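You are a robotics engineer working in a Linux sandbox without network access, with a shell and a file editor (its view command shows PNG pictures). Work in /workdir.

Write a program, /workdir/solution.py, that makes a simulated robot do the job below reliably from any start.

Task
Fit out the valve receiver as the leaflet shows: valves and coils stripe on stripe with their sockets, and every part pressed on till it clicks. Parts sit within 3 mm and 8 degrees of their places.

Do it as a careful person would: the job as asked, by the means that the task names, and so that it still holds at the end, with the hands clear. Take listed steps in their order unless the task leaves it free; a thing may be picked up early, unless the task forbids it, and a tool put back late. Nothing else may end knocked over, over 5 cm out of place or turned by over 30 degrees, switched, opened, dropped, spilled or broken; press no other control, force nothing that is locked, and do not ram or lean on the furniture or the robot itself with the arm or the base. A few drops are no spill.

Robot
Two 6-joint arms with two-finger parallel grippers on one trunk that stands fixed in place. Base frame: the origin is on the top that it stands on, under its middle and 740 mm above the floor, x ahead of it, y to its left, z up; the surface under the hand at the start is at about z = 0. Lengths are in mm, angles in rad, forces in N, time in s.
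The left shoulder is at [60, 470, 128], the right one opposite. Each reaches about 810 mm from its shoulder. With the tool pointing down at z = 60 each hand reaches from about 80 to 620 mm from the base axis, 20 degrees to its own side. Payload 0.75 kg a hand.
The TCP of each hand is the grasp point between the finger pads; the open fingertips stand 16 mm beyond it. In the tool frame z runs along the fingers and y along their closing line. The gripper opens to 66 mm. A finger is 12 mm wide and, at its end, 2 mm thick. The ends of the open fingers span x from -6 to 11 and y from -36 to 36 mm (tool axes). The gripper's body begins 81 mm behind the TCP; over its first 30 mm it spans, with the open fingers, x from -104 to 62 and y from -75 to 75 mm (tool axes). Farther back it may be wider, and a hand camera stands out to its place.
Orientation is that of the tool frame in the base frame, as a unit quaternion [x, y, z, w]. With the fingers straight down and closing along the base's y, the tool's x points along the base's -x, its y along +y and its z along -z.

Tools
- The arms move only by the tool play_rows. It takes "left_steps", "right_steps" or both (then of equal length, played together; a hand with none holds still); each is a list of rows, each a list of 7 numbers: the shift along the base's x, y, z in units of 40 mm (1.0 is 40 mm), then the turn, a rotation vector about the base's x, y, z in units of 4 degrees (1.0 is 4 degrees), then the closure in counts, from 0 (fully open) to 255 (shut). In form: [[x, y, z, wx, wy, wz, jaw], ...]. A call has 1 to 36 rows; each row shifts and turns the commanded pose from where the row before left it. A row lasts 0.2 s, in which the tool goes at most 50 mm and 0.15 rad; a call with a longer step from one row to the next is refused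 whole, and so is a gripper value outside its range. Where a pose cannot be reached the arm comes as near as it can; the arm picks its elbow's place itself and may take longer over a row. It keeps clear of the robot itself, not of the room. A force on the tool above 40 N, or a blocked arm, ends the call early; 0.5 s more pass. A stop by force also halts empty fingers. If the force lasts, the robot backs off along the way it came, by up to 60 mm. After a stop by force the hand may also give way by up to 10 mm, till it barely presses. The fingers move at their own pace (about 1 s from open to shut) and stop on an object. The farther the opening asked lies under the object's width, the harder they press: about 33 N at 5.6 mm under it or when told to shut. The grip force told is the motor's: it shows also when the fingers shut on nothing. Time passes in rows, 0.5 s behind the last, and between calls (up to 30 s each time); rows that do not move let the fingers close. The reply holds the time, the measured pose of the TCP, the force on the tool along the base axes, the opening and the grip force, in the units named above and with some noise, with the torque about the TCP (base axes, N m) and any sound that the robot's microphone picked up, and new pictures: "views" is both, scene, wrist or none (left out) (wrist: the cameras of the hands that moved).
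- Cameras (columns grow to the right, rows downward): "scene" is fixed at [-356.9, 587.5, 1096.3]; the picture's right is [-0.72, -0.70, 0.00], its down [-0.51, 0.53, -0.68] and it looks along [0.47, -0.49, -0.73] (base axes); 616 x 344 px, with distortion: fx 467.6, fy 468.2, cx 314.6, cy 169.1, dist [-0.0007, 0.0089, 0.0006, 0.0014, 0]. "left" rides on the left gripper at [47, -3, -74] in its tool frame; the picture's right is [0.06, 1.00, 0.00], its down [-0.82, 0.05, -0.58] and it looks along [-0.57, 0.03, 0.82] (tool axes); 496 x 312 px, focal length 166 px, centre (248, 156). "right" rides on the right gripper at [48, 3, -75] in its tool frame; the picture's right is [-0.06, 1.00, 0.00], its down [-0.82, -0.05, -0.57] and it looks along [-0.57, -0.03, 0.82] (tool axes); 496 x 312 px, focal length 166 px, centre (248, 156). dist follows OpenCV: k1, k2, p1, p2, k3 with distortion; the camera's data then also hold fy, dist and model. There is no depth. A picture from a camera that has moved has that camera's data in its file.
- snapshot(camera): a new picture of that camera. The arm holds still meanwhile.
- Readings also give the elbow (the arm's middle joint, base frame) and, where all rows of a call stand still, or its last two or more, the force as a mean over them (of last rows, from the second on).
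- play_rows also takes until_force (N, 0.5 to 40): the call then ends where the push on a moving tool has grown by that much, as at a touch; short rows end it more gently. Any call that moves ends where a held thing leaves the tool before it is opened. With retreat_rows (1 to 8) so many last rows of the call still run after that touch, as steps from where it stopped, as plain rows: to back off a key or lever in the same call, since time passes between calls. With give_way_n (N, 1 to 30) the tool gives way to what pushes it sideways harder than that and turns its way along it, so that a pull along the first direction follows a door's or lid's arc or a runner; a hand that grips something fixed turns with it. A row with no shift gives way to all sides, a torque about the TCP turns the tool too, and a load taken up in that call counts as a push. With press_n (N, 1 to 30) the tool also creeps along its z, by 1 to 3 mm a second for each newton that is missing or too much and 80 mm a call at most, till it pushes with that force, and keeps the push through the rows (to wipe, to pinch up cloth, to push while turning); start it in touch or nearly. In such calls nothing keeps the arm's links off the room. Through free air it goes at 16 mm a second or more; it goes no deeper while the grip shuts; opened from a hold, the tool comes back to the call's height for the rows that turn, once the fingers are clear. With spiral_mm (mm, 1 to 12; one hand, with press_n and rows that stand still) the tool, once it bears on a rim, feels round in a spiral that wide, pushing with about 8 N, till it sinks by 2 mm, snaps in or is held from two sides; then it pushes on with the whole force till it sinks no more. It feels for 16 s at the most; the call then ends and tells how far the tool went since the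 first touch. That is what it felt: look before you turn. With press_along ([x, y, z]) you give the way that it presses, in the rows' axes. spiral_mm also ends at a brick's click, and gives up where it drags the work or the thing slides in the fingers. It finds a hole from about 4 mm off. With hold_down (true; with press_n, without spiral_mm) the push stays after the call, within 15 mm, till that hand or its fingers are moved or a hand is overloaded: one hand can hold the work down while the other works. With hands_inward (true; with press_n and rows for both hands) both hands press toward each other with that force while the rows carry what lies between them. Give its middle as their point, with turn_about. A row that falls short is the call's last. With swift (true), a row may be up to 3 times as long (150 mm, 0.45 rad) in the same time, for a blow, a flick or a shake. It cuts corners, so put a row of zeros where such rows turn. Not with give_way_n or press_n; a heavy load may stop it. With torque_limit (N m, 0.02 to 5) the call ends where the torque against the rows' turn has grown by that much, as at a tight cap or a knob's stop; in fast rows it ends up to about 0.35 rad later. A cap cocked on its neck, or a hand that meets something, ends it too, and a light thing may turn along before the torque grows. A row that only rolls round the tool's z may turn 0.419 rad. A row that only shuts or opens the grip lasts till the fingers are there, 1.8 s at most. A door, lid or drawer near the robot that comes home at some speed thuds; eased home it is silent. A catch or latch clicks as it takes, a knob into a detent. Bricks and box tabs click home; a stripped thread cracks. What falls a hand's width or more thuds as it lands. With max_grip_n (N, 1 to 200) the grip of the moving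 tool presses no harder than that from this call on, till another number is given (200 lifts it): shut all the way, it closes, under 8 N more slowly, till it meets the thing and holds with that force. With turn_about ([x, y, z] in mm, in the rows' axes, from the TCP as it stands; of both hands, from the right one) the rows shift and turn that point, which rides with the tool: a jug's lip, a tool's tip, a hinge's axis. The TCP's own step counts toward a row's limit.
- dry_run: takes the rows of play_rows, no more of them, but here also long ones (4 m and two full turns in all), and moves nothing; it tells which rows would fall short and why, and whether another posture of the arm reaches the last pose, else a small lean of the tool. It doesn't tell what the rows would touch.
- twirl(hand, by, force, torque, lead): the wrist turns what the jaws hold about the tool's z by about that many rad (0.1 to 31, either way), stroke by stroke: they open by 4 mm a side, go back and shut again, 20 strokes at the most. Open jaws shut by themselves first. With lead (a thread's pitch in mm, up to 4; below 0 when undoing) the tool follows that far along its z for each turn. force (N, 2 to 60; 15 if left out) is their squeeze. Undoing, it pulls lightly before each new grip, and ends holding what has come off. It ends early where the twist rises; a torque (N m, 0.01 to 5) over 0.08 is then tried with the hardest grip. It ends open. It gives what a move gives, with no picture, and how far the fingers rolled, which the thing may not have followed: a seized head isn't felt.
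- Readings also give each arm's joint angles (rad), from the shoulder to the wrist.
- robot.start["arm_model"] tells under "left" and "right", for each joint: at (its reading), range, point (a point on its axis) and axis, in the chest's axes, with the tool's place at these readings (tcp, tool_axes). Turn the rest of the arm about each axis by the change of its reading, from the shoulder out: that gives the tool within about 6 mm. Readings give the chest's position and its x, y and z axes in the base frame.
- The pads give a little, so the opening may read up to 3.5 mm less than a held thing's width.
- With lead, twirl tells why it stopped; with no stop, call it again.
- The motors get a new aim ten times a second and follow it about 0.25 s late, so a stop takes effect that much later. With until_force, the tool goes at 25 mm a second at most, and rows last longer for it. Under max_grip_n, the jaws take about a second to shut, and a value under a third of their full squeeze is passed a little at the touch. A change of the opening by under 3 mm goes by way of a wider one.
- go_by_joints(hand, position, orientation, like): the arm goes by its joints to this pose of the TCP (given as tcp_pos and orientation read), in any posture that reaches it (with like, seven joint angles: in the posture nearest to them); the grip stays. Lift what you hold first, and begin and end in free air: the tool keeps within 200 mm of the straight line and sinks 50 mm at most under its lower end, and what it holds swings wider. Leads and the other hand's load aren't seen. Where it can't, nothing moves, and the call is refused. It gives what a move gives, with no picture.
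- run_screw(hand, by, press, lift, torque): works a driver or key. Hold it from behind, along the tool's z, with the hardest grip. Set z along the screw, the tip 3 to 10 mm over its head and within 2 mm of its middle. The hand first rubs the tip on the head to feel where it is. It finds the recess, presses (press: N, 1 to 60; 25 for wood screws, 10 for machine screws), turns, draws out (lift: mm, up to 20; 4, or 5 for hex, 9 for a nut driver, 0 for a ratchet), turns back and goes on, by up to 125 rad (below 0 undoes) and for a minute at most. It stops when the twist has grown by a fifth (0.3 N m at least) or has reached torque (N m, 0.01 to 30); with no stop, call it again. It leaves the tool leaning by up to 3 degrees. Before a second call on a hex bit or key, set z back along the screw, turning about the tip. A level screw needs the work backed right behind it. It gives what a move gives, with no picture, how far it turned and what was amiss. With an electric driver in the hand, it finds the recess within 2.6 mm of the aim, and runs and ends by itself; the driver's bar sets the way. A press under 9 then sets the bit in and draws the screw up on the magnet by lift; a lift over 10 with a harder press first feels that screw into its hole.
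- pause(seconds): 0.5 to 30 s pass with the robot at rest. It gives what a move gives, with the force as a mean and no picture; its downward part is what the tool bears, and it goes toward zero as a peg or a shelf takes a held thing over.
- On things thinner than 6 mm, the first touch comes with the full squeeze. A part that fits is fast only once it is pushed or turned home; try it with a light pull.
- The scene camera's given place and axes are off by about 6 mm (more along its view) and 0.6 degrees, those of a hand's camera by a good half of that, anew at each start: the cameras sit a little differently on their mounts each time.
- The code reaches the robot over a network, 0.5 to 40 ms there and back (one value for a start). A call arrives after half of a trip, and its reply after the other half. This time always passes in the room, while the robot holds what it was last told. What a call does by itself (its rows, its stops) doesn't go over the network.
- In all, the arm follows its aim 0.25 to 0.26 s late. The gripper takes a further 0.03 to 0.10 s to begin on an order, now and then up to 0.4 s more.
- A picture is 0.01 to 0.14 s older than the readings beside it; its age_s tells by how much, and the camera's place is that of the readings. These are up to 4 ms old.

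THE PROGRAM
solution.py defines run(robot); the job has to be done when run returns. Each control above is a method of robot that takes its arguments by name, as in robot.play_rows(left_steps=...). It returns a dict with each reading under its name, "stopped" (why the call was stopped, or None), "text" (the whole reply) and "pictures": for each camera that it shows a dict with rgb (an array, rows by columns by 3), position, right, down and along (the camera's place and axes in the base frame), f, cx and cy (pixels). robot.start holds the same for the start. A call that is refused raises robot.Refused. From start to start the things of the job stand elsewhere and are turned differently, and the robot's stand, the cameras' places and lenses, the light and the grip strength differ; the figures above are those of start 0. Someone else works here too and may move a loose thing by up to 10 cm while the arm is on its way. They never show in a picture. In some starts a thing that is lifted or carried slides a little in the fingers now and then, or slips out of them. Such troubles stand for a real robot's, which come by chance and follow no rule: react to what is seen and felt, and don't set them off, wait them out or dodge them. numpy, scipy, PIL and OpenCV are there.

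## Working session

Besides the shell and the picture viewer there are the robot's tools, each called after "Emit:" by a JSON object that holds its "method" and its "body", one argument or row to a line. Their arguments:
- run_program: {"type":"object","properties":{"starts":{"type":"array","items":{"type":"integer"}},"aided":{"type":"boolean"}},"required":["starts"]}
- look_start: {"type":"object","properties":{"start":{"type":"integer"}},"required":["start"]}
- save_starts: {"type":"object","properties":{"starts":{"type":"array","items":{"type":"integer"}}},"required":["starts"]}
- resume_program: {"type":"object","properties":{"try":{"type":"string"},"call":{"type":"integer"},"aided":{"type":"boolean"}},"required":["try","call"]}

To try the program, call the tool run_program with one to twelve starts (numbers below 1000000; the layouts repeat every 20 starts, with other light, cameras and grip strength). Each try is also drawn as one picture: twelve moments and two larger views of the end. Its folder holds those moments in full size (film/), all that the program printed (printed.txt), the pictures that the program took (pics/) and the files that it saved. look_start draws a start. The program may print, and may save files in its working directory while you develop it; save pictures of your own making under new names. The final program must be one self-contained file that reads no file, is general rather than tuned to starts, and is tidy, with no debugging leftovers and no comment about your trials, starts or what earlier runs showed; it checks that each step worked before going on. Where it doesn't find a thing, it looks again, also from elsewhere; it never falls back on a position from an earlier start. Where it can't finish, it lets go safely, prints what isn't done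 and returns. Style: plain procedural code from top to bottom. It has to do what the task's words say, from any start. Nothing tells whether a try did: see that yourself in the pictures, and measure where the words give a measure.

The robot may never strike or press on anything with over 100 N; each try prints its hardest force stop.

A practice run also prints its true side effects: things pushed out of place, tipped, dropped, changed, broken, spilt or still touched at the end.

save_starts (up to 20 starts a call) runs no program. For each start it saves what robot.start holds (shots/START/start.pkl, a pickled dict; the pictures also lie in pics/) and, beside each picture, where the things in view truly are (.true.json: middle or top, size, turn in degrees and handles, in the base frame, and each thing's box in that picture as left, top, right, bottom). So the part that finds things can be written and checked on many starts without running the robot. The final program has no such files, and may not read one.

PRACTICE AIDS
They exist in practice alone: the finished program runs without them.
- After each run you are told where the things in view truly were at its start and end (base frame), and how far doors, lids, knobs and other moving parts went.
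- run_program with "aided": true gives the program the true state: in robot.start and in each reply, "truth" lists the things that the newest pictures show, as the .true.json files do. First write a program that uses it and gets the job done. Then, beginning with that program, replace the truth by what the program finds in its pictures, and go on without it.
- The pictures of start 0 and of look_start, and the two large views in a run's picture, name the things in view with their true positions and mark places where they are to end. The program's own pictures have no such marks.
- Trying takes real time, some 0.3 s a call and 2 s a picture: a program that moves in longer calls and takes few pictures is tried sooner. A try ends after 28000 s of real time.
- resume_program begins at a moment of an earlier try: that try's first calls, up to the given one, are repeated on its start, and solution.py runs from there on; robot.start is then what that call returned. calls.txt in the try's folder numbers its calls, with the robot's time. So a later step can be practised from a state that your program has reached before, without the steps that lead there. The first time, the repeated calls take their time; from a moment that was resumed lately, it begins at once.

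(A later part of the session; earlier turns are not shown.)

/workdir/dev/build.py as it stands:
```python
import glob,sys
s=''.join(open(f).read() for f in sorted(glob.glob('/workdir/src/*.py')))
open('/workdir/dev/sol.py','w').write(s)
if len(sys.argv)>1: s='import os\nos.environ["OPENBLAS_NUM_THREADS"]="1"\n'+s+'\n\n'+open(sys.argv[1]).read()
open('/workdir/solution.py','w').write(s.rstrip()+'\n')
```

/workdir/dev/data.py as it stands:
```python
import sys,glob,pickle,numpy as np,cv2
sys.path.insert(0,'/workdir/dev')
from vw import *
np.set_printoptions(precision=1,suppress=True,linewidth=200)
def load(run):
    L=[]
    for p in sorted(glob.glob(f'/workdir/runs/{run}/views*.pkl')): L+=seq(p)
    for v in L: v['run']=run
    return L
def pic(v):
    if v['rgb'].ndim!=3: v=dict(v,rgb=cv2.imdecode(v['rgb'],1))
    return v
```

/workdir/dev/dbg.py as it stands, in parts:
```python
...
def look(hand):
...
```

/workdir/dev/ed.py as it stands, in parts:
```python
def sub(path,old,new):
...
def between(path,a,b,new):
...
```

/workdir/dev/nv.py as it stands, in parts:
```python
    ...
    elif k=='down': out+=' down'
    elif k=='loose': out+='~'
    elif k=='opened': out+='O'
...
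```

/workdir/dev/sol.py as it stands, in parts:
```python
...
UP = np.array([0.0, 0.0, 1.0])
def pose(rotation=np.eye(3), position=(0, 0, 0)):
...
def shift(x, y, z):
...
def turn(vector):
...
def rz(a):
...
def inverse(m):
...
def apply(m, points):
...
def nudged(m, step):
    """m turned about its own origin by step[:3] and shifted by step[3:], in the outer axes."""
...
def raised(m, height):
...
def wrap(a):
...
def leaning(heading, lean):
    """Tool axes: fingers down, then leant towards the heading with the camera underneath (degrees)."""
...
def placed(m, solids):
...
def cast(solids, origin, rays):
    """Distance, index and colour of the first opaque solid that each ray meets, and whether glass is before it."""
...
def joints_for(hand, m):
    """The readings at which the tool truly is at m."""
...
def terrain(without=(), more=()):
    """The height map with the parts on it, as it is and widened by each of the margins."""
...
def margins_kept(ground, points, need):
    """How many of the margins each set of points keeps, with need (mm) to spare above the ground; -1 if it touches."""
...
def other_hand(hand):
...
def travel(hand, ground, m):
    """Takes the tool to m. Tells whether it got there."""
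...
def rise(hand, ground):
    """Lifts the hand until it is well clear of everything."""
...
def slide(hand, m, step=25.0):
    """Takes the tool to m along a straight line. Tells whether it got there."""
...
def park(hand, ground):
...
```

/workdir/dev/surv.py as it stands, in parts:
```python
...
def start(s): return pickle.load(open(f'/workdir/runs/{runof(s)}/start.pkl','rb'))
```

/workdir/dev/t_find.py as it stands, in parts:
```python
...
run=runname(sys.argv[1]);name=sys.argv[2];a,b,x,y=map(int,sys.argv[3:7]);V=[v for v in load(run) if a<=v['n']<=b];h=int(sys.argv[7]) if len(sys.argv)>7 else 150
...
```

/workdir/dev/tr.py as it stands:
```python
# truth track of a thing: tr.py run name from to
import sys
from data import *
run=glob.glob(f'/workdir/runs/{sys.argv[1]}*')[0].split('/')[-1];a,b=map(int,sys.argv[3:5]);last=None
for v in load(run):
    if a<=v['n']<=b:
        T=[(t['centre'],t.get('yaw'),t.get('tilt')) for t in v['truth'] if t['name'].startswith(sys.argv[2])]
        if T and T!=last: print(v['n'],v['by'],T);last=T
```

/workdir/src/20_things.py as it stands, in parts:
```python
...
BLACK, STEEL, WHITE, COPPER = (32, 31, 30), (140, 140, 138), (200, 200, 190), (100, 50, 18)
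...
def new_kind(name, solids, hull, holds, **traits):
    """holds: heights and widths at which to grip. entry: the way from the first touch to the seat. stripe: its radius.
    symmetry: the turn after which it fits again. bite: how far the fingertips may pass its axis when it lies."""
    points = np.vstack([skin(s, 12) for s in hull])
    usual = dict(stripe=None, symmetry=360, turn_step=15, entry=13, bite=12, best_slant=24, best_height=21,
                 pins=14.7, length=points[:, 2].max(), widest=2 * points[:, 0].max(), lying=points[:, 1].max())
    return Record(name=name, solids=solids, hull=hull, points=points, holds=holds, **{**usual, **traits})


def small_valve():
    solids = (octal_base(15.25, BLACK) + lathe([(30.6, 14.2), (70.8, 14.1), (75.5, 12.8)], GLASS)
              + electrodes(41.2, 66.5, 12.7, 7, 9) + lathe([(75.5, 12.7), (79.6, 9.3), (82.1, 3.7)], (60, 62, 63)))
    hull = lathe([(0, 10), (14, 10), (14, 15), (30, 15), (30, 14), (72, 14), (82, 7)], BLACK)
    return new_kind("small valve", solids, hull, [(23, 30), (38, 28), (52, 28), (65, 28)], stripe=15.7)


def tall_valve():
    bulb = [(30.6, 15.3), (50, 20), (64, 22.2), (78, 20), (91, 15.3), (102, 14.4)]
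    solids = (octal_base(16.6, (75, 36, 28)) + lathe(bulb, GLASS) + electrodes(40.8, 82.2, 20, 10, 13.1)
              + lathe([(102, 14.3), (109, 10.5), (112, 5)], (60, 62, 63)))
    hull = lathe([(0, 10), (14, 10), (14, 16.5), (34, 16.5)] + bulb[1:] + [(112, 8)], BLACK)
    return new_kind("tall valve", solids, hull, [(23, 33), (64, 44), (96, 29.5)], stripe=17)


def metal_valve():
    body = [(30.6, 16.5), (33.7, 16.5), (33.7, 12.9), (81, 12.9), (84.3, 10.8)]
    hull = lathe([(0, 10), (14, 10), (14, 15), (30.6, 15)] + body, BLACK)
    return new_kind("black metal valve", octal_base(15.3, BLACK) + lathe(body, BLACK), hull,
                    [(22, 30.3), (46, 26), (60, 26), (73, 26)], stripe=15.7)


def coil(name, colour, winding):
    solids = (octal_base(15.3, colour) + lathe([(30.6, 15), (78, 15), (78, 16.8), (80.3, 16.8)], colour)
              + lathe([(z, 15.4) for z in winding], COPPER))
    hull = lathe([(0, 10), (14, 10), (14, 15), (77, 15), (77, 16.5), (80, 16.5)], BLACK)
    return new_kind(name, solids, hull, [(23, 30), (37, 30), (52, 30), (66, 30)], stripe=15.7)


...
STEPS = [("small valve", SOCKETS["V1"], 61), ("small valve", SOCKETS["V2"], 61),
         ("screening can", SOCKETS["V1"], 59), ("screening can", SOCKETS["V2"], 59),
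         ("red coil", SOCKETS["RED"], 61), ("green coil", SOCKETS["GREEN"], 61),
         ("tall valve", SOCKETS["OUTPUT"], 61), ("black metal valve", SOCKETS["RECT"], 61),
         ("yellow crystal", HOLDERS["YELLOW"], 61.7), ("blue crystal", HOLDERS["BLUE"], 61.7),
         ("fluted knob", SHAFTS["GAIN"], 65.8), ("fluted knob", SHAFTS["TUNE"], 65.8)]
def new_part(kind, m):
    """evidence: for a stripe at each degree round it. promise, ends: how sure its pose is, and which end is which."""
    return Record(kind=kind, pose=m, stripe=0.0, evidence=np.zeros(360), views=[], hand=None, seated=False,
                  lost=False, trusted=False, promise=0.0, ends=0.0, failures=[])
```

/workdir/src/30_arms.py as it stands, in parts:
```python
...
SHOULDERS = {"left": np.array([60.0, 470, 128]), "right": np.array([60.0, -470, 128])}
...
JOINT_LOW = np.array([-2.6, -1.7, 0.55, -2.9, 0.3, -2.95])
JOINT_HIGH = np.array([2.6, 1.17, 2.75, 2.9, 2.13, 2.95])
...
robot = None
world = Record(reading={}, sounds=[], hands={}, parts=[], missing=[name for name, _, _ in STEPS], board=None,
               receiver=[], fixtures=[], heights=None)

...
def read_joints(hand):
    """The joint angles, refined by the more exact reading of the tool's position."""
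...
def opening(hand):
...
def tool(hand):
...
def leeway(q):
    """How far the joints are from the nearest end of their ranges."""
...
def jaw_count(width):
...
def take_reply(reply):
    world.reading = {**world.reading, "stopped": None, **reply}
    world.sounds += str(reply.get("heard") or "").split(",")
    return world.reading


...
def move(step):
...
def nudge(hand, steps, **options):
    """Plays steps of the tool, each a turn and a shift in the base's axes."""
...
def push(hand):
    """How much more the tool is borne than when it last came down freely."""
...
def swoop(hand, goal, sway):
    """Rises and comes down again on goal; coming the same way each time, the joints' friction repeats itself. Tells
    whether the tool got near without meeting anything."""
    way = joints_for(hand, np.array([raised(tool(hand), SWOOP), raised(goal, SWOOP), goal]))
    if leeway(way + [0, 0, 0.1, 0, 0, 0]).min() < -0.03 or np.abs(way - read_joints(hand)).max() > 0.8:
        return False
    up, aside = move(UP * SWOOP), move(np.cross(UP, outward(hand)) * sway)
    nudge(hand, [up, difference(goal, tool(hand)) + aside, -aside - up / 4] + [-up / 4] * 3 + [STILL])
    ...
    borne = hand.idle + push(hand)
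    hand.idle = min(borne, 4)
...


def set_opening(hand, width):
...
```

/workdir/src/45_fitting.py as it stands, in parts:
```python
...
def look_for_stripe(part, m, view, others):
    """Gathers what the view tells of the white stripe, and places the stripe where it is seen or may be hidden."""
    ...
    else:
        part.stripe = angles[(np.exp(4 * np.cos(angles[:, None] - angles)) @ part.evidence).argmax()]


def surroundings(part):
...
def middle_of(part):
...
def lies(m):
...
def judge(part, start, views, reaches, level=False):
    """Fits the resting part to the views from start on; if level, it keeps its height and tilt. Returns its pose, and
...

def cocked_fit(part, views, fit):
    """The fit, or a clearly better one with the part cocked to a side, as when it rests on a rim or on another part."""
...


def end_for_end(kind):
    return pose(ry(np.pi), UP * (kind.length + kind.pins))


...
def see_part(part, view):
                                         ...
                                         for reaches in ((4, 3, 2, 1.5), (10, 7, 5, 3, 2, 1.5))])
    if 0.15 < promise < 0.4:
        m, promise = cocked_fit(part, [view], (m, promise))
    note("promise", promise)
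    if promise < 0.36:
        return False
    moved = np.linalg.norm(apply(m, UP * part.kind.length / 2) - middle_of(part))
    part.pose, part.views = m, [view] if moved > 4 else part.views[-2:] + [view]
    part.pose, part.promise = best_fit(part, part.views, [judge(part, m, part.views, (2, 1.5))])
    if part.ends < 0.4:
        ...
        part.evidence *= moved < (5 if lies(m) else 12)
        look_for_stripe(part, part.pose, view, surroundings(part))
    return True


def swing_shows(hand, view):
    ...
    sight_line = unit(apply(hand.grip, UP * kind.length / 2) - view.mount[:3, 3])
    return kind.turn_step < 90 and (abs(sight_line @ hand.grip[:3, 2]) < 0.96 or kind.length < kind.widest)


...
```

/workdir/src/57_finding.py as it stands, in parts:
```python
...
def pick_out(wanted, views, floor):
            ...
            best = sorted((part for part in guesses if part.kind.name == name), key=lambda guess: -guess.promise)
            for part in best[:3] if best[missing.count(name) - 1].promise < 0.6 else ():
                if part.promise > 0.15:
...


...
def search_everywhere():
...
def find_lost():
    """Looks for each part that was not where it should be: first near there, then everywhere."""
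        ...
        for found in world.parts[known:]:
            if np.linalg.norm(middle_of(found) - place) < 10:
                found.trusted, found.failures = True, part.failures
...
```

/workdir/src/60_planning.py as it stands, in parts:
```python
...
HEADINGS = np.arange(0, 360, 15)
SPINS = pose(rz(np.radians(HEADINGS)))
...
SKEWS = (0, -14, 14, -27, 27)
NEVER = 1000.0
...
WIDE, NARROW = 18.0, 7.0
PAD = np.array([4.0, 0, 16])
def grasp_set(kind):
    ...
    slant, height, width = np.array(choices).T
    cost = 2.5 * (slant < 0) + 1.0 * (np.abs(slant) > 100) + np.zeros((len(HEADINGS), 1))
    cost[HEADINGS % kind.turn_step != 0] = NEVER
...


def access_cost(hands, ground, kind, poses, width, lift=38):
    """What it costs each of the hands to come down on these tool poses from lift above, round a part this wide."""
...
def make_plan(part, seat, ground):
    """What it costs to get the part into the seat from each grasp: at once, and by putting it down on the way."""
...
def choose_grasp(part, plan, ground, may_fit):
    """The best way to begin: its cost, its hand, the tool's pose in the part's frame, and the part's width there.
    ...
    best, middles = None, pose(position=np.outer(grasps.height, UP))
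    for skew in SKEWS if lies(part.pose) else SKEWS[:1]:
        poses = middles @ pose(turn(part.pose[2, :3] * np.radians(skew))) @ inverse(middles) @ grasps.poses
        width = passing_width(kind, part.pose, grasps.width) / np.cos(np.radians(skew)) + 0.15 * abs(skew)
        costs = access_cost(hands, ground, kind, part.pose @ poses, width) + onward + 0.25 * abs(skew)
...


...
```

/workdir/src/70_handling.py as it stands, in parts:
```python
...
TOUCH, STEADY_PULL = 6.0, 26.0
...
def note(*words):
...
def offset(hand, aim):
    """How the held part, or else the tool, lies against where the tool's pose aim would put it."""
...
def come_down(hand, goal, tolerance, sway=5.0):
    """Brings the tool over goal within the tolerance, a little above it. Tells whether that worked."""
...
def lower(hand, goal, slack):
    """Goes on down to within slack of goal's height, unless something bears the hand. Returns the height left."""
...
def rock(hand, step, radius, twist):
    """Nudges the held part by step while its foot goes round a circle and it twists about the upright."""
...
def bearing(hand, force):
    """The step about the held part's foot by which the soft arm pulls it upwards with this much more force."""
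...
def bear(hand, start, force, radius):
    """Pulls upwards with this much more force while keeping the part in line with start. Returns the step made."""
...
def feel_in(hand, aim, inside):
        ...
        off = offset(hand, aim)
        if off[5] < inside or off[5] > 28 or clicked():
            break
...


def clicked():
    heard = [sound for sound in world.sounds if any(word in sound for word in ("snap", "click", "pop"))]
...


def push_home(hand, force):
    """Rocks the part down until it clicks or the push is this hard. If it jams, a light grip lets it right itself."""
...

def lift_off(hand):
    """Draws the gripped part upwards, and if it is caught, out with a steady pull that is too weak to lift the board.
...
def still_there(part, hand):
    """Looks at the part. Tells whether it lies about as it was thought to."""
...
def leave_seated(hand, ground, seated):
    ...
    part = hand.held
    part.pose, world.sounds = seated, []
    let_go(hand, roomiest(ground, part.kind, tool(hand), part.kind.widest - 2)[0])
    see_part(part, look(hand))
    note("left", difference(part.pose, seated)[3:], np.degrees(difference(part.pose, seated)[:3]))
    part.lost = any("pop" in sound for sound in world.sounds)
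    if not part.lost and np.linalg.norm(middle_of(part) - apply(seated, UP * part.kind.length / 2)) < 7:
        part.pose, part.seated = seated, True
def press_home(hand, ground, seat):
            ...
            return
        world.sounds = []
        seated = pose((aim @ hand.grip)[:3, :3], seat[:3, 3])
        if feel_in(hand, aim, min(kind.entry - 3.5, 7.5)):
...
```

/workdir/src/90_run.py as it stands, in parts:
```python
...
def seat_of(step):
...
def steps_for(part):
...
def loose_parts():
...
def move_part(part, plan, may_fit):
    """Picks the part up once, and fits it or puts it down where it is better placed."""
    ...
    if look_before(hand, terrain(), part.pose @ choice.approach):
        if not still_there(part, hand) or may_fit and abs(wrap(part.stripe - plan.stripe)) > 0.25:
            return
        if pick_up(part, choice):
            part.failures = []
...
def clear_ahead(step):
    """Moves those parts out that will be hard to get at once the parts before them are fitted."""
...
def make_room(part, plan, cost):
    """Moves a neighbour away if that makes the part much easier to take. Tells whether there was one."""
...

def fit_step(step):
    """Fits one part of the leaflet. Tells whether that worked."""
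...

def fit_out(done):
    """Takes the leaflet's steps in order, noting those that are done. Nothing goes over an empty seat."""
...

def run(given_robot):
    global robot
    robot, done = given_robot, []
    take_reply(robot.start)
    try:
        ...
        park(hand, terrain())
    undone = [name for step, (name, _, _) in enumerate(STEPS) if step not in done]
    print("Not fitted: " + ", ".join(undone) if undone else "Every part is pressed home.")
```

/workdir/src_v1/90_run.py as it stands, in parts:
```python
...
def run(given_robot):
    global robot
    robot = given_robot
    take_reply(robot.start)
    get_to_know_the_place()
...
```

```bash
cd /workdir/dev; sed -i 's/hand.grip\[:3, 2\]) < 0.96/hand.grip[:3, 2]) < 0.945/' ../src/45_fitting.py; python3 nd.py 021_start47 287 300 r | cut -c1-170 | head -30; python3 nd.py 021_start47 447 503 | grep -vE "lower|swoop"| cut -c1-170 | head -30; python3 tr.py 021_start47 "yellow crystal" 0 503 | head;  python3 nd.py 021_start63 470 490 | grep -vE "lower|swoop|promise"| cut -c1-170 | head -20; python3 see.py 021_start47 yellow 449,451,459,494,496 40
```

```text
287 left [-0.4 0.4 -1.7] [0.3 -0.2 -0.0]
287 STEP 5 green coil
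287 choice green coil 3.58 right (190,-263,36 h14 l22 r0) 20.22
  288 travel 14 [-284.9 -274.4 -132.2] -> [ 145.1 -282.6   96.4] F [ 0.7 -0.5  1.8] w 65.9 g 0.0
289 seen [0.7 0.2 0.0] [0.0 0.0 -0.0] stripe 0.46 -43.82 1.00
289 choice green coil 4.55 right (191,-263,36 h44 l22 r0) 20.22
  290 travel 9 [10.6 -7.6 -0.8] -> [ 155.2 -288.7   93.3] F [-0.4  4.2  2.3] w 65.9 g 0.1
291 seen [-0.2 0.2 -0.0] [-0.0 -0.0 0.0] stripe 1.03 -43.30 1.00
  292 travel 3 [ 26.2  23.7 -26. ] -> [ 178.7 -269.4   64.4] F [-1.3 -3.5 -0.2] w 65.9 g 0.1
293 seen [0.1 -0.1 -0.0] [0.0 0.0 -0.0] stripe 1.69 -43.32 1.00
293 pick open 65.00 pose [192.2 -263.0 -0.0] [0.00 -0.00 1.00]
  294 rise 3 [-0.5  1.1 74. ] -> [ 179.9 -266.   134.9] F [ 0.   1.1 -3.2] w 65.9 g 0.1
294 choice green coil 6.97 right (191,-264,36 h74 l22 r0) 20.22
  295 travel 9 [ -9.3 -38.9 -55.7] -> [ 173.2 -301.2   87.5] F [-0.1  1.3  1.4] w 65.9 g 0.1
296 seen [-0.1 -0.0 -0.0] [-0.0 -0.0 0.0] stripe 2.13 -43.46 1.00
  297 travel 3 [ 13.2  36.8 -14. ] -> [ 183.  -270.2   68.2] F [-1.4 -3.7 -0.5] w 65.9 g 0.0
298 seen [0.1 -0.1 -0.0] [0.0 0.0 0.0] stripe 2.57 -43.54 1.00
298 pick open 65.00 pose [192.2 -263.2 -0.0] [0.00 -0.00 1.00]
  299 rise 3 [-0.9 -0.8 72.6] -> [ 182.9 -269.   137.1] F [ 1.   0.4 -3.6] w 65.9 g 0.1
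299 choice green coil 9.37 right (192,-262,36 h59 l11 r0) 20.07
  300 travel 6 [-15.9 -21.8 -54. ] -> [ 169.9 -287.6   92.4] F [1.4 0.8 1.1] w 65.9 g 0.0
447 promise 0.68
447 left [-0.8 -0.5 0.1] [-0.0 0.0 0.0]
447 STEP 8 yellow crystal
447 choice yellow crystal 22.32 right (498,-318,26 h122 l-7 r0) 17.67
449 promise 0.49
449 seen [-1.3 0.4 -0.0] [0.1 1.3 -4.4] stripe 0.00 0.00 0.25
451 promise 0.46
451 seen [-0.5 0.2 0.3] [-0.7 -0.5 -2.5] stripe 0.00 0.00 0.34
451 pick open 58.50 pose [502.1 -341.0 14.0] [0.03 1.00 -0.01]
455 shut 41.00 expected 20
457 choice yellow crystal 27.79 right (504,-332,28 h102 l47 r0) 17.26
459 promise 0.30
459 seen [0.0 0.0 0.0] [0.0 0.0 0.0] stripe 0.00 0.00 0.34
459 LOST yellow crystal [502.6 -321.6 13.9]
470 picked [[yellow crystal [503.3 -319.0 11.4] 0.56 0.12]]
475 picked [[yellow crystal [503.2 -319.2 10.9] 0.61 0.21]]
475 LOST yellow crystal [503.2 -319.2 10.9]
486 picked [[yellow crystal [500.2 -316.8 14.4] 0.55 0.09]]
492 picked [[yellow crystal [500.1 -319.6 12.8] 0.85 0.93]]
492 choice yellow crystal 49.07 right (511,-312,27 h13 l7 r2) 31.19
494 promise 0.91
494 seen [0.4 -0.7 2.0] [-3.7 0.8 1.3] stripe 0.00 0.00 0.93
496 promise 0.90
496 seen [-0.1 0.1 -0.0] [-0.0 0.0 -0.5] stripe 0.00 0.00 0.93
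496 pick open 58.50 pose [485.5 -332.6 13.8] [0.76 0.65 -0.00]
500 shut 19.30 expected 20
501 lift [-6.4 -2.0 5.2] -7.70
503    true held [-4.8 -0.4 1.7] 102.00 89
503 share 0.50 0.50
503 grip 0.58 19.30 [34.4 0.0 12.4] [-1.00 -0.01 0.07] stripe 0.00 0.00
3 meet_receiver/<genexpr> [([490.0, -335.0, 14.0], 131.0, 90)]
459 still_there/move_part [([491.0, -334.0, 14.0], 131.0, 90)]
503 check_grip/pick_up [([488.0, -331.0, 80.0], 102.0, 89)]
470 left [0.7 0.1 -1.4] [0.2 -0.6 0.0]
470 STEP 6 tall valve
470 choice tall valve 35.42 right (244,-441,28 h-20 l39 r-29) 60.40
472 seen [-0.1 1.1 -0.1] [-0.0 0.3 -0.3] stripe 0.59 125.84 0.42
474 seen [1.1 -0.8 -0.5] [0.0 0.4 -0.6] stripe 0.59 125.84 0.42
474 pick open 60.43 pose [307.3 -433.1 30.8] [-0.97 -0.19 -0.15]
478 shut 45.20 expected 44.00
479 lift [-1.6 -4.8 16.8] -7.90
481    true held [1.3 3.0 0.6] 115.00 101
481 share 0.39 0.23
481 grip 0.58 45.20 [-50.2 17.7 37.6] [0.88 -0.27 -0.40] stripe 0.18 17.00
481 target 19.54 False [383.2 -348.0 11.0] [0.00 0.00 1.00]
483    true held [-1.0 -0.1 0.9] 149.00 13
483 share 0.50 0.39
483 grip 0.43 45.20 [-52.7 21.1 25.8] [0.92 -0.33 -0.22] stripe 0.05 24.00
483 line up (372,-340,72 h149 l-76 r-18) False
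484    true held [0.5 -0.6 -0.7] 150.00 13
484 share 0.50 0.50
484 grip 0.33 45.20 [-52.7 21.1 25.8] [0.92 -0.33 -0.22] stripe 0.02 32.00
484 target 1011.17 False [382.6 -282.0 11.0] [0.00 0.00 1.00]
```

View /workdir/v/a.png

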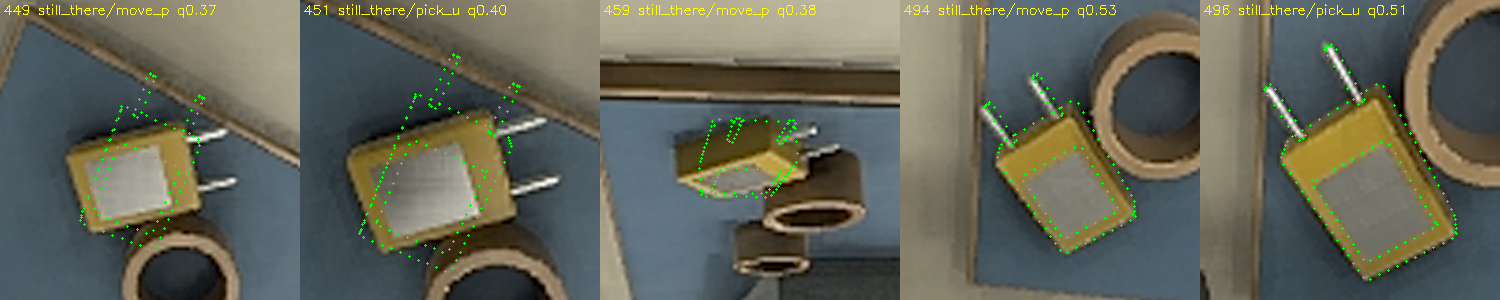

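```bash
cd /workdir/dev; cat > /tmp/t.py <<'E'
import sys;sys.path.insert(0,'/workdir/dev')
from rep import *
np.set_printoptions(precision=2)
for v in load('021_start47'):
    if v['n'] in(293,298):
        h=S.Record(side=v['side'],errors=v['errors']);print(v['joints'],S.joints_for(h,S.raised(v['tool'],24)))
import pickle
s=pickle.load(open(glob.glob('/workdir/shots/*/start.pkl')[0],'rb'));print([j['range'] for j in s['arm_model']['right']['joints']] if 'joints' in s['arm_model']['right'] else str(s['arm_model']['right'])[:900])
E
python3 /tmp/t.py
```

```text
[ 1.14 -0.48  2.66 -0.22  0.6   0.49] [ 1.14 -0.54  2.61 -0.19  0.72  0.45]
[ 0.9  -0.5   2.67  0.26  0.6  -0.61] [ 0.9  -0.56  2.61  0.22  0.71 -0.57]
{'at': [0.87301, 0.08255, 0.0, 1.39557, -0.00087, 1.67848, 0.86708], 'range': [[-3.05433, 3.05433], [-1.81514, 1.22173], [0.0, 0.0], [0.03491, 3.10669], [-3.05433, 3.05433], [-1.8326, 2.19911], [-3.05433, 3.05433]], 'point': [[60.0, -470.0, -48.0], [60.0, -470.0, 0.0], [60.0, -470.0, 0.0], [114.0, -405.6, 294.1], [242.0, -253.0, 312.6], [306.0, -176.7, 321.8], [305.0, -177.9, 217.1]], 'axis': [[0.0, 0.0, 1.0], [-0.7663, 0.6425, 0.0], [0.0, 0.0, 0.0], [-0.7663, 0.6425, 0.0], [0.6398, 0.763, 0.0925], [-0.7662, 0.6426, -0.0009], [-0.0091, -0.0122, -0.9999]], 'slides': [False, False, False, False, False, False, False], 'tcp': [304.2, -179.1, 122.1], 'tool_axes': [[-1.0, -0.0049, 0.0083], [-0.005, 0.9999, -0.0121], [-0.0083, -0.0122, -0.9999]]}
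```

```bash
cd /workdir/dev; cat > /tmp/e.py <<'E'
import sys;sys.path.insert(0,'/workdir/dev')
from ed import *
# parts
T='src/20_things.py'
sub(T,'[(23, 30), (38, 28), (52, 28), (65, 28)]','[(24.5, 30), (38, 28), (52, 28), (65, 28)]')
sub(T,'''+ bulb[1:] + [(112, 8)], BLACK)
    return new_kind("tall valve", solids, hull, [(23, 33), (64, 44), (96, 29.5)], stripe=17)''','''+ bulb[1:4] + [(102, 15), (112, 8)], BLACK)
    return new_kind("tall valve", solids, hull, [(24, 33), (64, 44), (97, 32)], stripe=17)''')
sub(T,'[(22, 30.3), (46, 26)','[(23.5, 30.3), (46, 26)')
sub(T,'[(23, 30), (37, 30), (52, 30), (66, 30)]','[(24.5, 30), (37, 30), (52, 30), (66, 30)]')
sub(T,'best_height=21','best_height=22')
sub(T,'''lost=False, trusted=False, promise=0.0, ends=0.0, failures=[])''','''lost=False, trusted=False, promise=0.0, ends=0.0, failures=[], second_thoughts=0)''')
# arms
A='src/30_arms.py'
sub(A,'''    if leeway(way + [0, 0, 0.1, 0, 0, 0]).min() < -0.03 or np.abs(way - read_joints(hand)).max() > 0.8:''','''    if (way < JOINT_LOW - 0.12).any() or (way > JOINT_HIGH + 0.05).any() or np.abs(way - read_joints(hand)).max() > 0.8:''')
sub(A,'''               receiver=[], fixtures=[], heights=None)''','''               receiver=[], fixtures=[], heights=None, latched=0, last_pop=None)''')
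sub(A,'''    world.reading = {**world.reading, "stopped": None, **reply}
    world.sounds += str(reply.get("heard") or "").split(",")
    return world.reading
''','''    """Keeps the readings, and counts the parts that are heard to snap in or to pop out."""
    world.reading = {**world.reading, "stopped": None, **reply}
    for sound in str(reply.get("heard")).split(","):
        change = ("snap" in sound or "click" in sound) - ("pop" in sound)
        if change:
            world.latched, world.clicked = world.latched + change, change > 0
        if change < 0:
            world.last_pop = np.array([reply[side + "_tcp_pos"] for side in SHOULDERS])
    return world.reading
''')
sub(A,'world = Record(reading={}, sounds=[], ','world = Record(reading={}, clicked=False, ')
# fitting
F='src/45_fitting.py'
sub(F,'''        part.stripe = angles[(np.exp(4 * np.cos(angles[:, None] - angles)) @ part.evidence).argmax()]
''','''        part.stripe = angles[::15][(np.exp(4 * np.cos(angles[::15, None] - angles)) @ part.evidence).argmax()]


def square_to_stripe(part):
    """Spins the frame of an upright part so that its stripe lies at one of the headings from which it is gripped."""
    degrees = round((np.degrees(part.stripe) + 7.5) % 15 - 7.5) * int(not lies(part.pose))
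    part.pose, part.stripe = part.pose @ pose(rz(np.radians(degrees))), part.stripe - np.radians(degrees)
    part.evidence = np.roll(part.evidence, -degrees)
''')
between(F,'def cocked_fit','def end_for_end','''def wider_fit(part, views, fit):
    """The fit, or a clearly better one with the part cocked to a side, as on a rim, or with a crystal turned round."""
    middle = shift(0, 0, (part.kind.length + part.kind.pins) / 2)
    turns = [turn(fit[0][:3, :3] @ rz(a) @ [0.33, 0, 0]) for a in np.radians(HEADINGS[::4])]
    starts = [raised(pose(rotation @ fit[0][:3, :3], (fit[0] @ middle)[:3, 3]), 5) for rotation in turns]
    if part.kind.turn_step == 90:
        starts += [nudged(fit[0] @ middle, np.r_[0, 0, a, 0, 0, 0]) for a in np.radians(HEADINGS[2::2])]
    fits = [judge(part, start @ inverse(middle), views, (8, 6, 4, 3, 2, 1.5)) for start in starts]
    return max([fit] + fits, key=lambda other: other[1] + 0.08 * (other is fit))


''')
sub(F,'''    if 0.15 < promise < 0.4:
        m, promise = cocked_fit(part, [view], (m, promise))
''','''    if 0.15 < promise < (0.62 if part.kind.turn_step == 90 else 0.4):
        m, promise = wider_fit(part, [view], (m, promise))
''')
sub(F,'''    moved = np.linalg.norm(apply(m, UP * part.kind.length / 2) - middle_of(part))
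''','''    moved = np.linalg.norm(apply(m, UP * part.kind.length / 2) - middle_of(part))
    part.ends *= m[:3, 2] @ part.pose[:3, 2] > 0.9
''')
sub(F,'''        look_for_stripe(part, part.pose, view, surroundings(part))
    return True
''','''        look_for_stripe(part, part.pose, view, surroundings(part))
        square_to_stripe(part)
    return True
''')
sub('src/57_finding.py','best[missing.count(name) - 1].promise < 0.6 else','best[missing.count(name) - 1].promise < 0.66 else')
sub('src/57_finding.py','cocked_fit(','wider_fit(')
# planning
P='src/60_planning.py'
sub(P,'''    cost = 2.5 * (slant < 0) + 1.0 * (np.abs(slant) > 100) + np.zeros''','''    cost = 2.5 * (slant < 0) + 1.0 * (np.abs(slant) > 100) + 5.0 * (height > 90) + np.zeros''')
sub(P,'''    for skew in SKEWS if lies(part.pose) else SKEWS[:1]:
        poses = middles @ pose(turn(part.pose[2, :3] * np.radians(skew))) @ inverse(middles) @ grasps.poses
''','''    skews = [(part.pose[2, :3], skew) for skew in (SKEWS if lies(part.pose) else SKEWS[:1])]
    if kind.turn_step == 90 and abs(part.pose[2, 0]) > 0.15:
        skews += [(UP, skew) for skew in SKEWS[1:]]
    for axis, skew in skews:
        poses = middles @ pose(turn(axis * np.radians(skew))) @ inverse(middles) @ grasps.poses
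''')
# handling
H='src/70_handling.py'
sub(H,'off[5] > 28 or clicked():','off[5] > 28 or world.clicked:')
between(H,'def clicked','def lift_off','''def push_home(hand, force, radius):
    """Rocks the part down until it clicks or the push is this hard, and eases off again."""
    start, strain = tool(hand), 0
    for _ in range(7):
        if world.clicked or push(hand) > force or offset(hand, start)[5] < -12 or world.reading["stopped"]:
            break
        strain += bear(hand, start, -3.5, radius)
        note("push", offset(hand, start)[3:], np.degrees(offset(hand, start)[:3]), push(hand))
    if push(hand) > TOUCH / 2:
        rock(hand, offset(hand, start) - strain + bearing(hand, 2), 0, 0)


def press_on(hand, aim):
    """Pushes the part home, taking a fresh grip after each push; a low grip is moved up, as the fingertips may rest on
    the socket. Tells whether the part clicked and stayed so when let go."""
    seated, width = aim @ hand.grip, opening(hand) + 6.5
    for force in (12, 14, 20):
        push_home(hand, force, 1.5)
        set_opening(hand, width)
        note("opened", offset(hand, aim)[3:], world.clicked)
        if world.clicked:
            return True
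        if apply(inverse(seated) @ tool(hand), PAD)[2] < hand.held.kind.best_height + 1:
            nudge(hand, [move(5 * UP)])
        set_opening(hand, 0)
        hand.grip = inverse(tool(hand)) @ seated
        if opening(hand) < width - 12:
            break
    return False


''')
sub(H,'''    part.pose, world.sounds = seated, []
''','''    part.pose = seated
''')
sub(H,'''    part.lost = any("pop" in sound for sound in world.sounds)
    if not part.lost and np.linalg.norm(middle_of''','''    if np.linalg.norm(middle_of''')
sub(H,'        world.sounds = []\n','        world.clicked = False\n')
open('/workdir/'+H,'a').write('''def touch_top(part):
    """Sets the shut fingertips of a hand on top of the part. Returns the hand and how far below that top it met
    anything, or None if no hand gets there."""
    hands, above, leans = list(world.hands.values()), middle_of(part) + 200 * UP, np.array([0, 12, 25, 38])
    top = above - UP * cast(placed(part.pose, part.kind.hull), above, -UP[None])[0][0]
    poses = pose(leaning(HEADINGS[:, None], leans), top) @ shift(-6, 0, -16)
    costs = access_cost(hands, terrain([part]), part.kind, poses, -NARROW, 52) + 0.06 * leans
    index, heading, lean = np.unravel_index(costs.argmin(), costs.shape)
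    hand, goal = hands[index], poses[heading, lean]
    park(other_hand(hand), terrain())
    hand.jaw = jaw_count(2)
    if costs.min() >= NEVER or not travel(hand, terrain(), raised(goal, 40)):
        return None
    look(hand)
    if not come_down(hand, raised(goal, 4), 2.0):
        rise(hand, terrain())
        return None
    return hand, 14 - lower(hand, raised(goal, -14), 1)


def press_again():
    """If a part was heard to pop out, presses on those that a hand was then near, until one clicks."""
    seated = [part for part in world.parts if part.seated]
    covered = [part.pose[:2, 3] for part in seated if part.kind.pins == 0]
    bare = [part for part in seated if not part.kind.stripe
            or all(np.linalg.norm(part.pose[:2, 3] - place) > 5 for place in covered)]
    if world.latched < len(seated):
        bare.sort(key=lambda part: np.linalg.norm(world.last_pop[:, :2] - part.pose[:2, 3], axis=1).min())
    for part in bare[:6]:
        touch = world.latched < sum(other.seated for other in seated) and touch_top(part)
        if touch:
            hand, sunk = touch
            world.clicked = world.latched >= len(seated)
            if sunk > 9:
                part.seated, part.lost = False, True
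            else:
                push_home(hand, 14, 0)
            note("again", part.kind.name, sunk, world.latched)
            rise(hand, terrain())
    world.latched = sum(part.seated for part in seated)


def drag_out(part):
    """Draws a part that cannot be gripped towards open ground, under the shut fingertips."""
    ground, points, ways = terrain([part]), apply(part.pose, part.kind.points), SPINS[:, :3, 0] * 32
    room = sum(margins_kept(ground, points + share * ways[:, None], -2) for share in (0.3, 0.6, 1))
    touch = touch_top(part)
    note("drag", ways[room.argmax()], touch and touch[1])
    if touch:
        slide(touch[0], shift(*ways[room.argmax()]) @ tool(touch[0]), 5.0)
        rise(touch[0], terrain())
    part.lost, part.failures = True, []


''')
R='src/90_run.py'
sub(R,'''        if not still_there(part, hand) or may_fit and abs(wrap(part.stripe - plan.stripe)) > 0.25:
            return
''','''        if not still_there(part, hand):
            return
        if may_fit and abs(wrap(part.stripe - plan.stripe)) > 0.2 and part.second_thoughts < 3:
            part.second_thoughts += 1
            return
        part.second_thoughts = 0
''')
between(R,'def fit_step','def run(','''def is_done(step):
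    return any(part.seated and step in steps_for(part) and np.linalg.norm((part.pose - seat_of(step))[:2, 3]) < 5
               for part in world.parts)


def fit_step(step):
    """Fits one part of the leaflet."""
    setbacks = 0
    for _ in range(24):
        if is_done(step) or setbacks > 4:
            return
        find_lost()
        for part in loose_parts():
            square_to_stripe(part)
        options = [(choose_grasp(part, plan, plan.ground, True).cost, part, plan) for part in loose_parts()
                   if step in steps_for(part) for plan in [make_plan(part, seat_of(step), terrain([part]))]]
        cost, part, plan = min(options, key=lambda option: option[0], default=(NEVER, None, None))
        if part is None:
            setbacks += 2
            search_everywhere()
        elif cost > 30 and make_room(part, plan, cost):
            continue
        elif cost < NEVER and len(part.failures) < 4:
            move_part(part, plan, True)
        elif part.trusted or part.failures:
            setbacks += 1
            drag_out(part)
        else:
            setbacks += 1
            part.lost = True


def fit_out():
    """Takes the leaflet's steps in order, and once more those that are then not done. Nothing goes over an empty seat."""
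    for step in 2 * list(range(len(STEPS))):
        beneath = [earlier for earlier in range(step) if STEPS[earlier][1] == STEPS[step][1]]
        if not is_done(step) and all(is_done(earlier) for earlier in beneath):
            clear_ahead(step)
            note("STEP", step, STEPS[step][0])
            fit_step(step)
            press_again()


''')
sub(R,'''    robot, done = given_robot, []
''','''    robot = given_robot
''')
sub(R,'fit_out(done)','fit_out()')
sub(R,'if step not in done]','if not is_done(step)]')
sub('dev/nv.py',"    elif k=='loose'","    elif k in('again','drag'): out+=f'\\n{n} {s}'\n    elif k=='loose'")
E
python3 /tmp/e.py; cd ..; python3 dev/build.py dev/dbg.py; grep -n "sounds\|clicked()" src/*.py dev/dbg.py | head; tail -5 src/70_handling.py; cd dev; python3 t_find.py 021_start48 "tall valve" 437 449 356 -258; python3 t_find.py 021_start47 "yellow crystal" 459 470 502 -321; cat fake.py | head -60
```

```text
        slide(touch[0], shift(*ways[room.argmax()]) @ tool(touch[0]), 5.0)
        rise(touch[0], terrain())
    part.lost, part.failures = True, []


5 views 6s [ 368.7 -248.8   71.5] [0.31, -0.14, 0.94] promise 0.81 ends 1.00
6 views 7s [ 491.3 -333.9   13.9] [0.75, 0.66, -0.02] promise 0.84 ends 0.92
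# kinematic stand-in for the robot, to catch coding errors: renders with cast()
import sys,pickle,types,os,numpy as np,cv2,json
sys.path.insert(0,'/workdir/dev');import lay
s=int(sys.argv[1]);os.makedirs('/tmp/fake',exist_ok=True);os.chdir('/tmp/fake');os.system('rm -f views*.pkl')
S=types.ModuleType('S');exec(compile(open('/workdir/solution.py').read(),'solution.py','exec'),S.__dict__)
from scipy.spatial.transform import Rotation as Ro
st=pickle.load(open(f'/workdir/shots/{s}/start.pkl','rb'))
class Fake:
    Refused=KeyboardInterrupt
    def __init__(f):
        f.t=0;f.M={h:S.pose(Ro.from_quat(st[h+'_orientation']).as_matrix(),st[h+'_tcp_pos']) for h in S.SHOULDERS};f.w={h:66. for h in f.M};f.held={h:None for h in f.M}
        f.mount={h:S.inverse(f.M[h])@S.pose(Ro.from_matrix(np.c_[p['right'],p['down'],p['along']]).as_matrix(),p['position']) for h in f.M for p in [st['pictures'][h]]}
        f.P=[]
        for t in lay.things(s):
            if t['name'] in S.KINDS:
                k=S.KINDS[t['name']];a=S.rz(np.radians(t['yaw']+90*(t['name']=='tall valve')))@S.rx(np.radians(t['tilt']));f.P.append([k,S.pose(a,np.array(t['centre'])-a[:,2]*k.length/2)])
        f.start=f.read();f.start['pictures']={h:dict(st['pictures'][h],rgb=f.render(h)) for h in f.M};f.start['pictures']['scene']=st['pictures']['scene']
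    def render(f,h):
        c=f.M[h]@f.mount[h];px=np.stack(np.meshgrid(np.arange(496.),np.arange(312.)),-1).reshape(-1,2)
        so=S.placed(S.shift(374,-64,0),S.receiver_solids())+S.placed(S.shift(565,-64,0),S.LEAFLET)+S.TABLE+[x for k,m in f.P for x in S.placed(m,k.solids+([S.box(-1.7,1.7,-k.stripe-.4,-k.stripe+1,14.5,28.5,S.WHITE)] if k.stripe else []))]
        im=S.cast(so,c[:3,3],S.rays_of(c,px))[2].reshape(312,496,3);im[S.finger_mask(f.mount[h],f.w[h],0)>0]=30
        return cv2.GaussianBlur(im,(0,0),.7).astype(np.uint8)
    def read(f):
        r=dict(time=f.t,stopped=None,text='')
        for h,M in f.M.items():
            q=S.backward(h,M)*([-1,1,1,-1,1,-1] if h=='left' else 1)
            r.update({h+'_tcp_pos':M[:3,3].copy(),h+'_orientation':Ro.from_matrix(M[:3,:3]).as_quat(),h+'_gripper_width':f.w[h],h+'_ft_force':[0.,0.,0.],h+'_grasp_force':33.,h+'_joint angles':[q[0],q[1],0,*q[2:]]})
        r['truth']=[dict(name=k.name,centre=list(S.apply(m,S.UP*k.length/2).round()),yaw=round(np.degrees(np.arctan2(m[0,2],-m[1,2]) if m[2,2]<.7 else np.arctan2(m[1,0],m[0,0]))),tilt=round(np.degrees(np.arccos(min(m[2,2],1))))) for k,m in f.P]
        return r
    def snapshot(f,camera): return dict(pictures={camera:dict(rgb=f.render(camera))},truth=f.read()['truth'],stopped=None)
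    def play_rows(f,left_steps=None,right_steps=None,turn_about=None,**k):
        heard=None
        for h,rows in(('left',left_steps),('right',right_steps)):
            if rows is None: continue
            assert 1<=len(rows)<=36
            for r in np.array(rows):
                assert np.linalg.norm(r[:3])<=1.25 and np.linalg.norm(r[3:6])*4<=8.6,r
                f.t+=.2;f.M[h]=S.nudged(f.M[h],np.r_[np.radians(r[3:6]*4),r[:3]*40]);w=66*(1-r[6]/255)
                if f.held[h] and w>f.w[h]: f.held[h]=None
                if not f.held[h] and w<1:
                    for p in f.P:
                        c=S.apply(S.inverse(p[1])@f.M[h],S.PAD)
                        if np.hypot(*c[:2])<14 and 0<c[2]<p[0].length: f.held[h]=(p,S.inverse(f.M[h])@p[1]);f.w[h]=min(p[0].holds,key=lambda x:abs(x[0]-c[2]))[1]-1
                if f.held[h]:
                    p=f.held[h][0];p[1]=f.M[h]@f.held[h][1]
                    for n,xy,z in S.STEPS:
                        if n==p[0].name and np.hypot(*(p[1][:2,3]-xy-[374,-64]))<4 and p[1][2,3]<z:
                            f.M[h][2,3]+=z-p[1][2,3];p[1][2,3]=z;heard='snap'
                else: f.w[h]=w
        f.t+=.5;r=f.read()
        if heard: r['heard']=heard
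        return r
if __name__=="__main__": S.run(Fake())
```

```bash
cd /workdir; wc -l src/*.py; ls runs | tail -8
```

```text
   227 src/10_geometry.py
   136 src/20_things.py
   211 src/30_arms.py
   244 src/40_cameras.py
   103 src/43_colours.py
   210 src/45_fitting.py
   138 src/50_travel.py
    72 src/55_survey.py
   197 src/57_finding.py
   122 src/58_room.py
   165 src/60_planning.py
   345 src/70_handling.py
   155 src/90_run.py
  2325 total
019_start43
020_start43
021_start46
021_start47
021_start48
021_start49
021_start50
021_start63
```

```bash
cd /workdir; python3 dev/build.py dev/dbg.py; cd dev; timeout 500 python3 fake.py 5 2>&1 | tail -30 | cut -c1-200
```

```text
Every part is pressed home.
real 106 cpu 128 calls 477 views 109 seated 12
```

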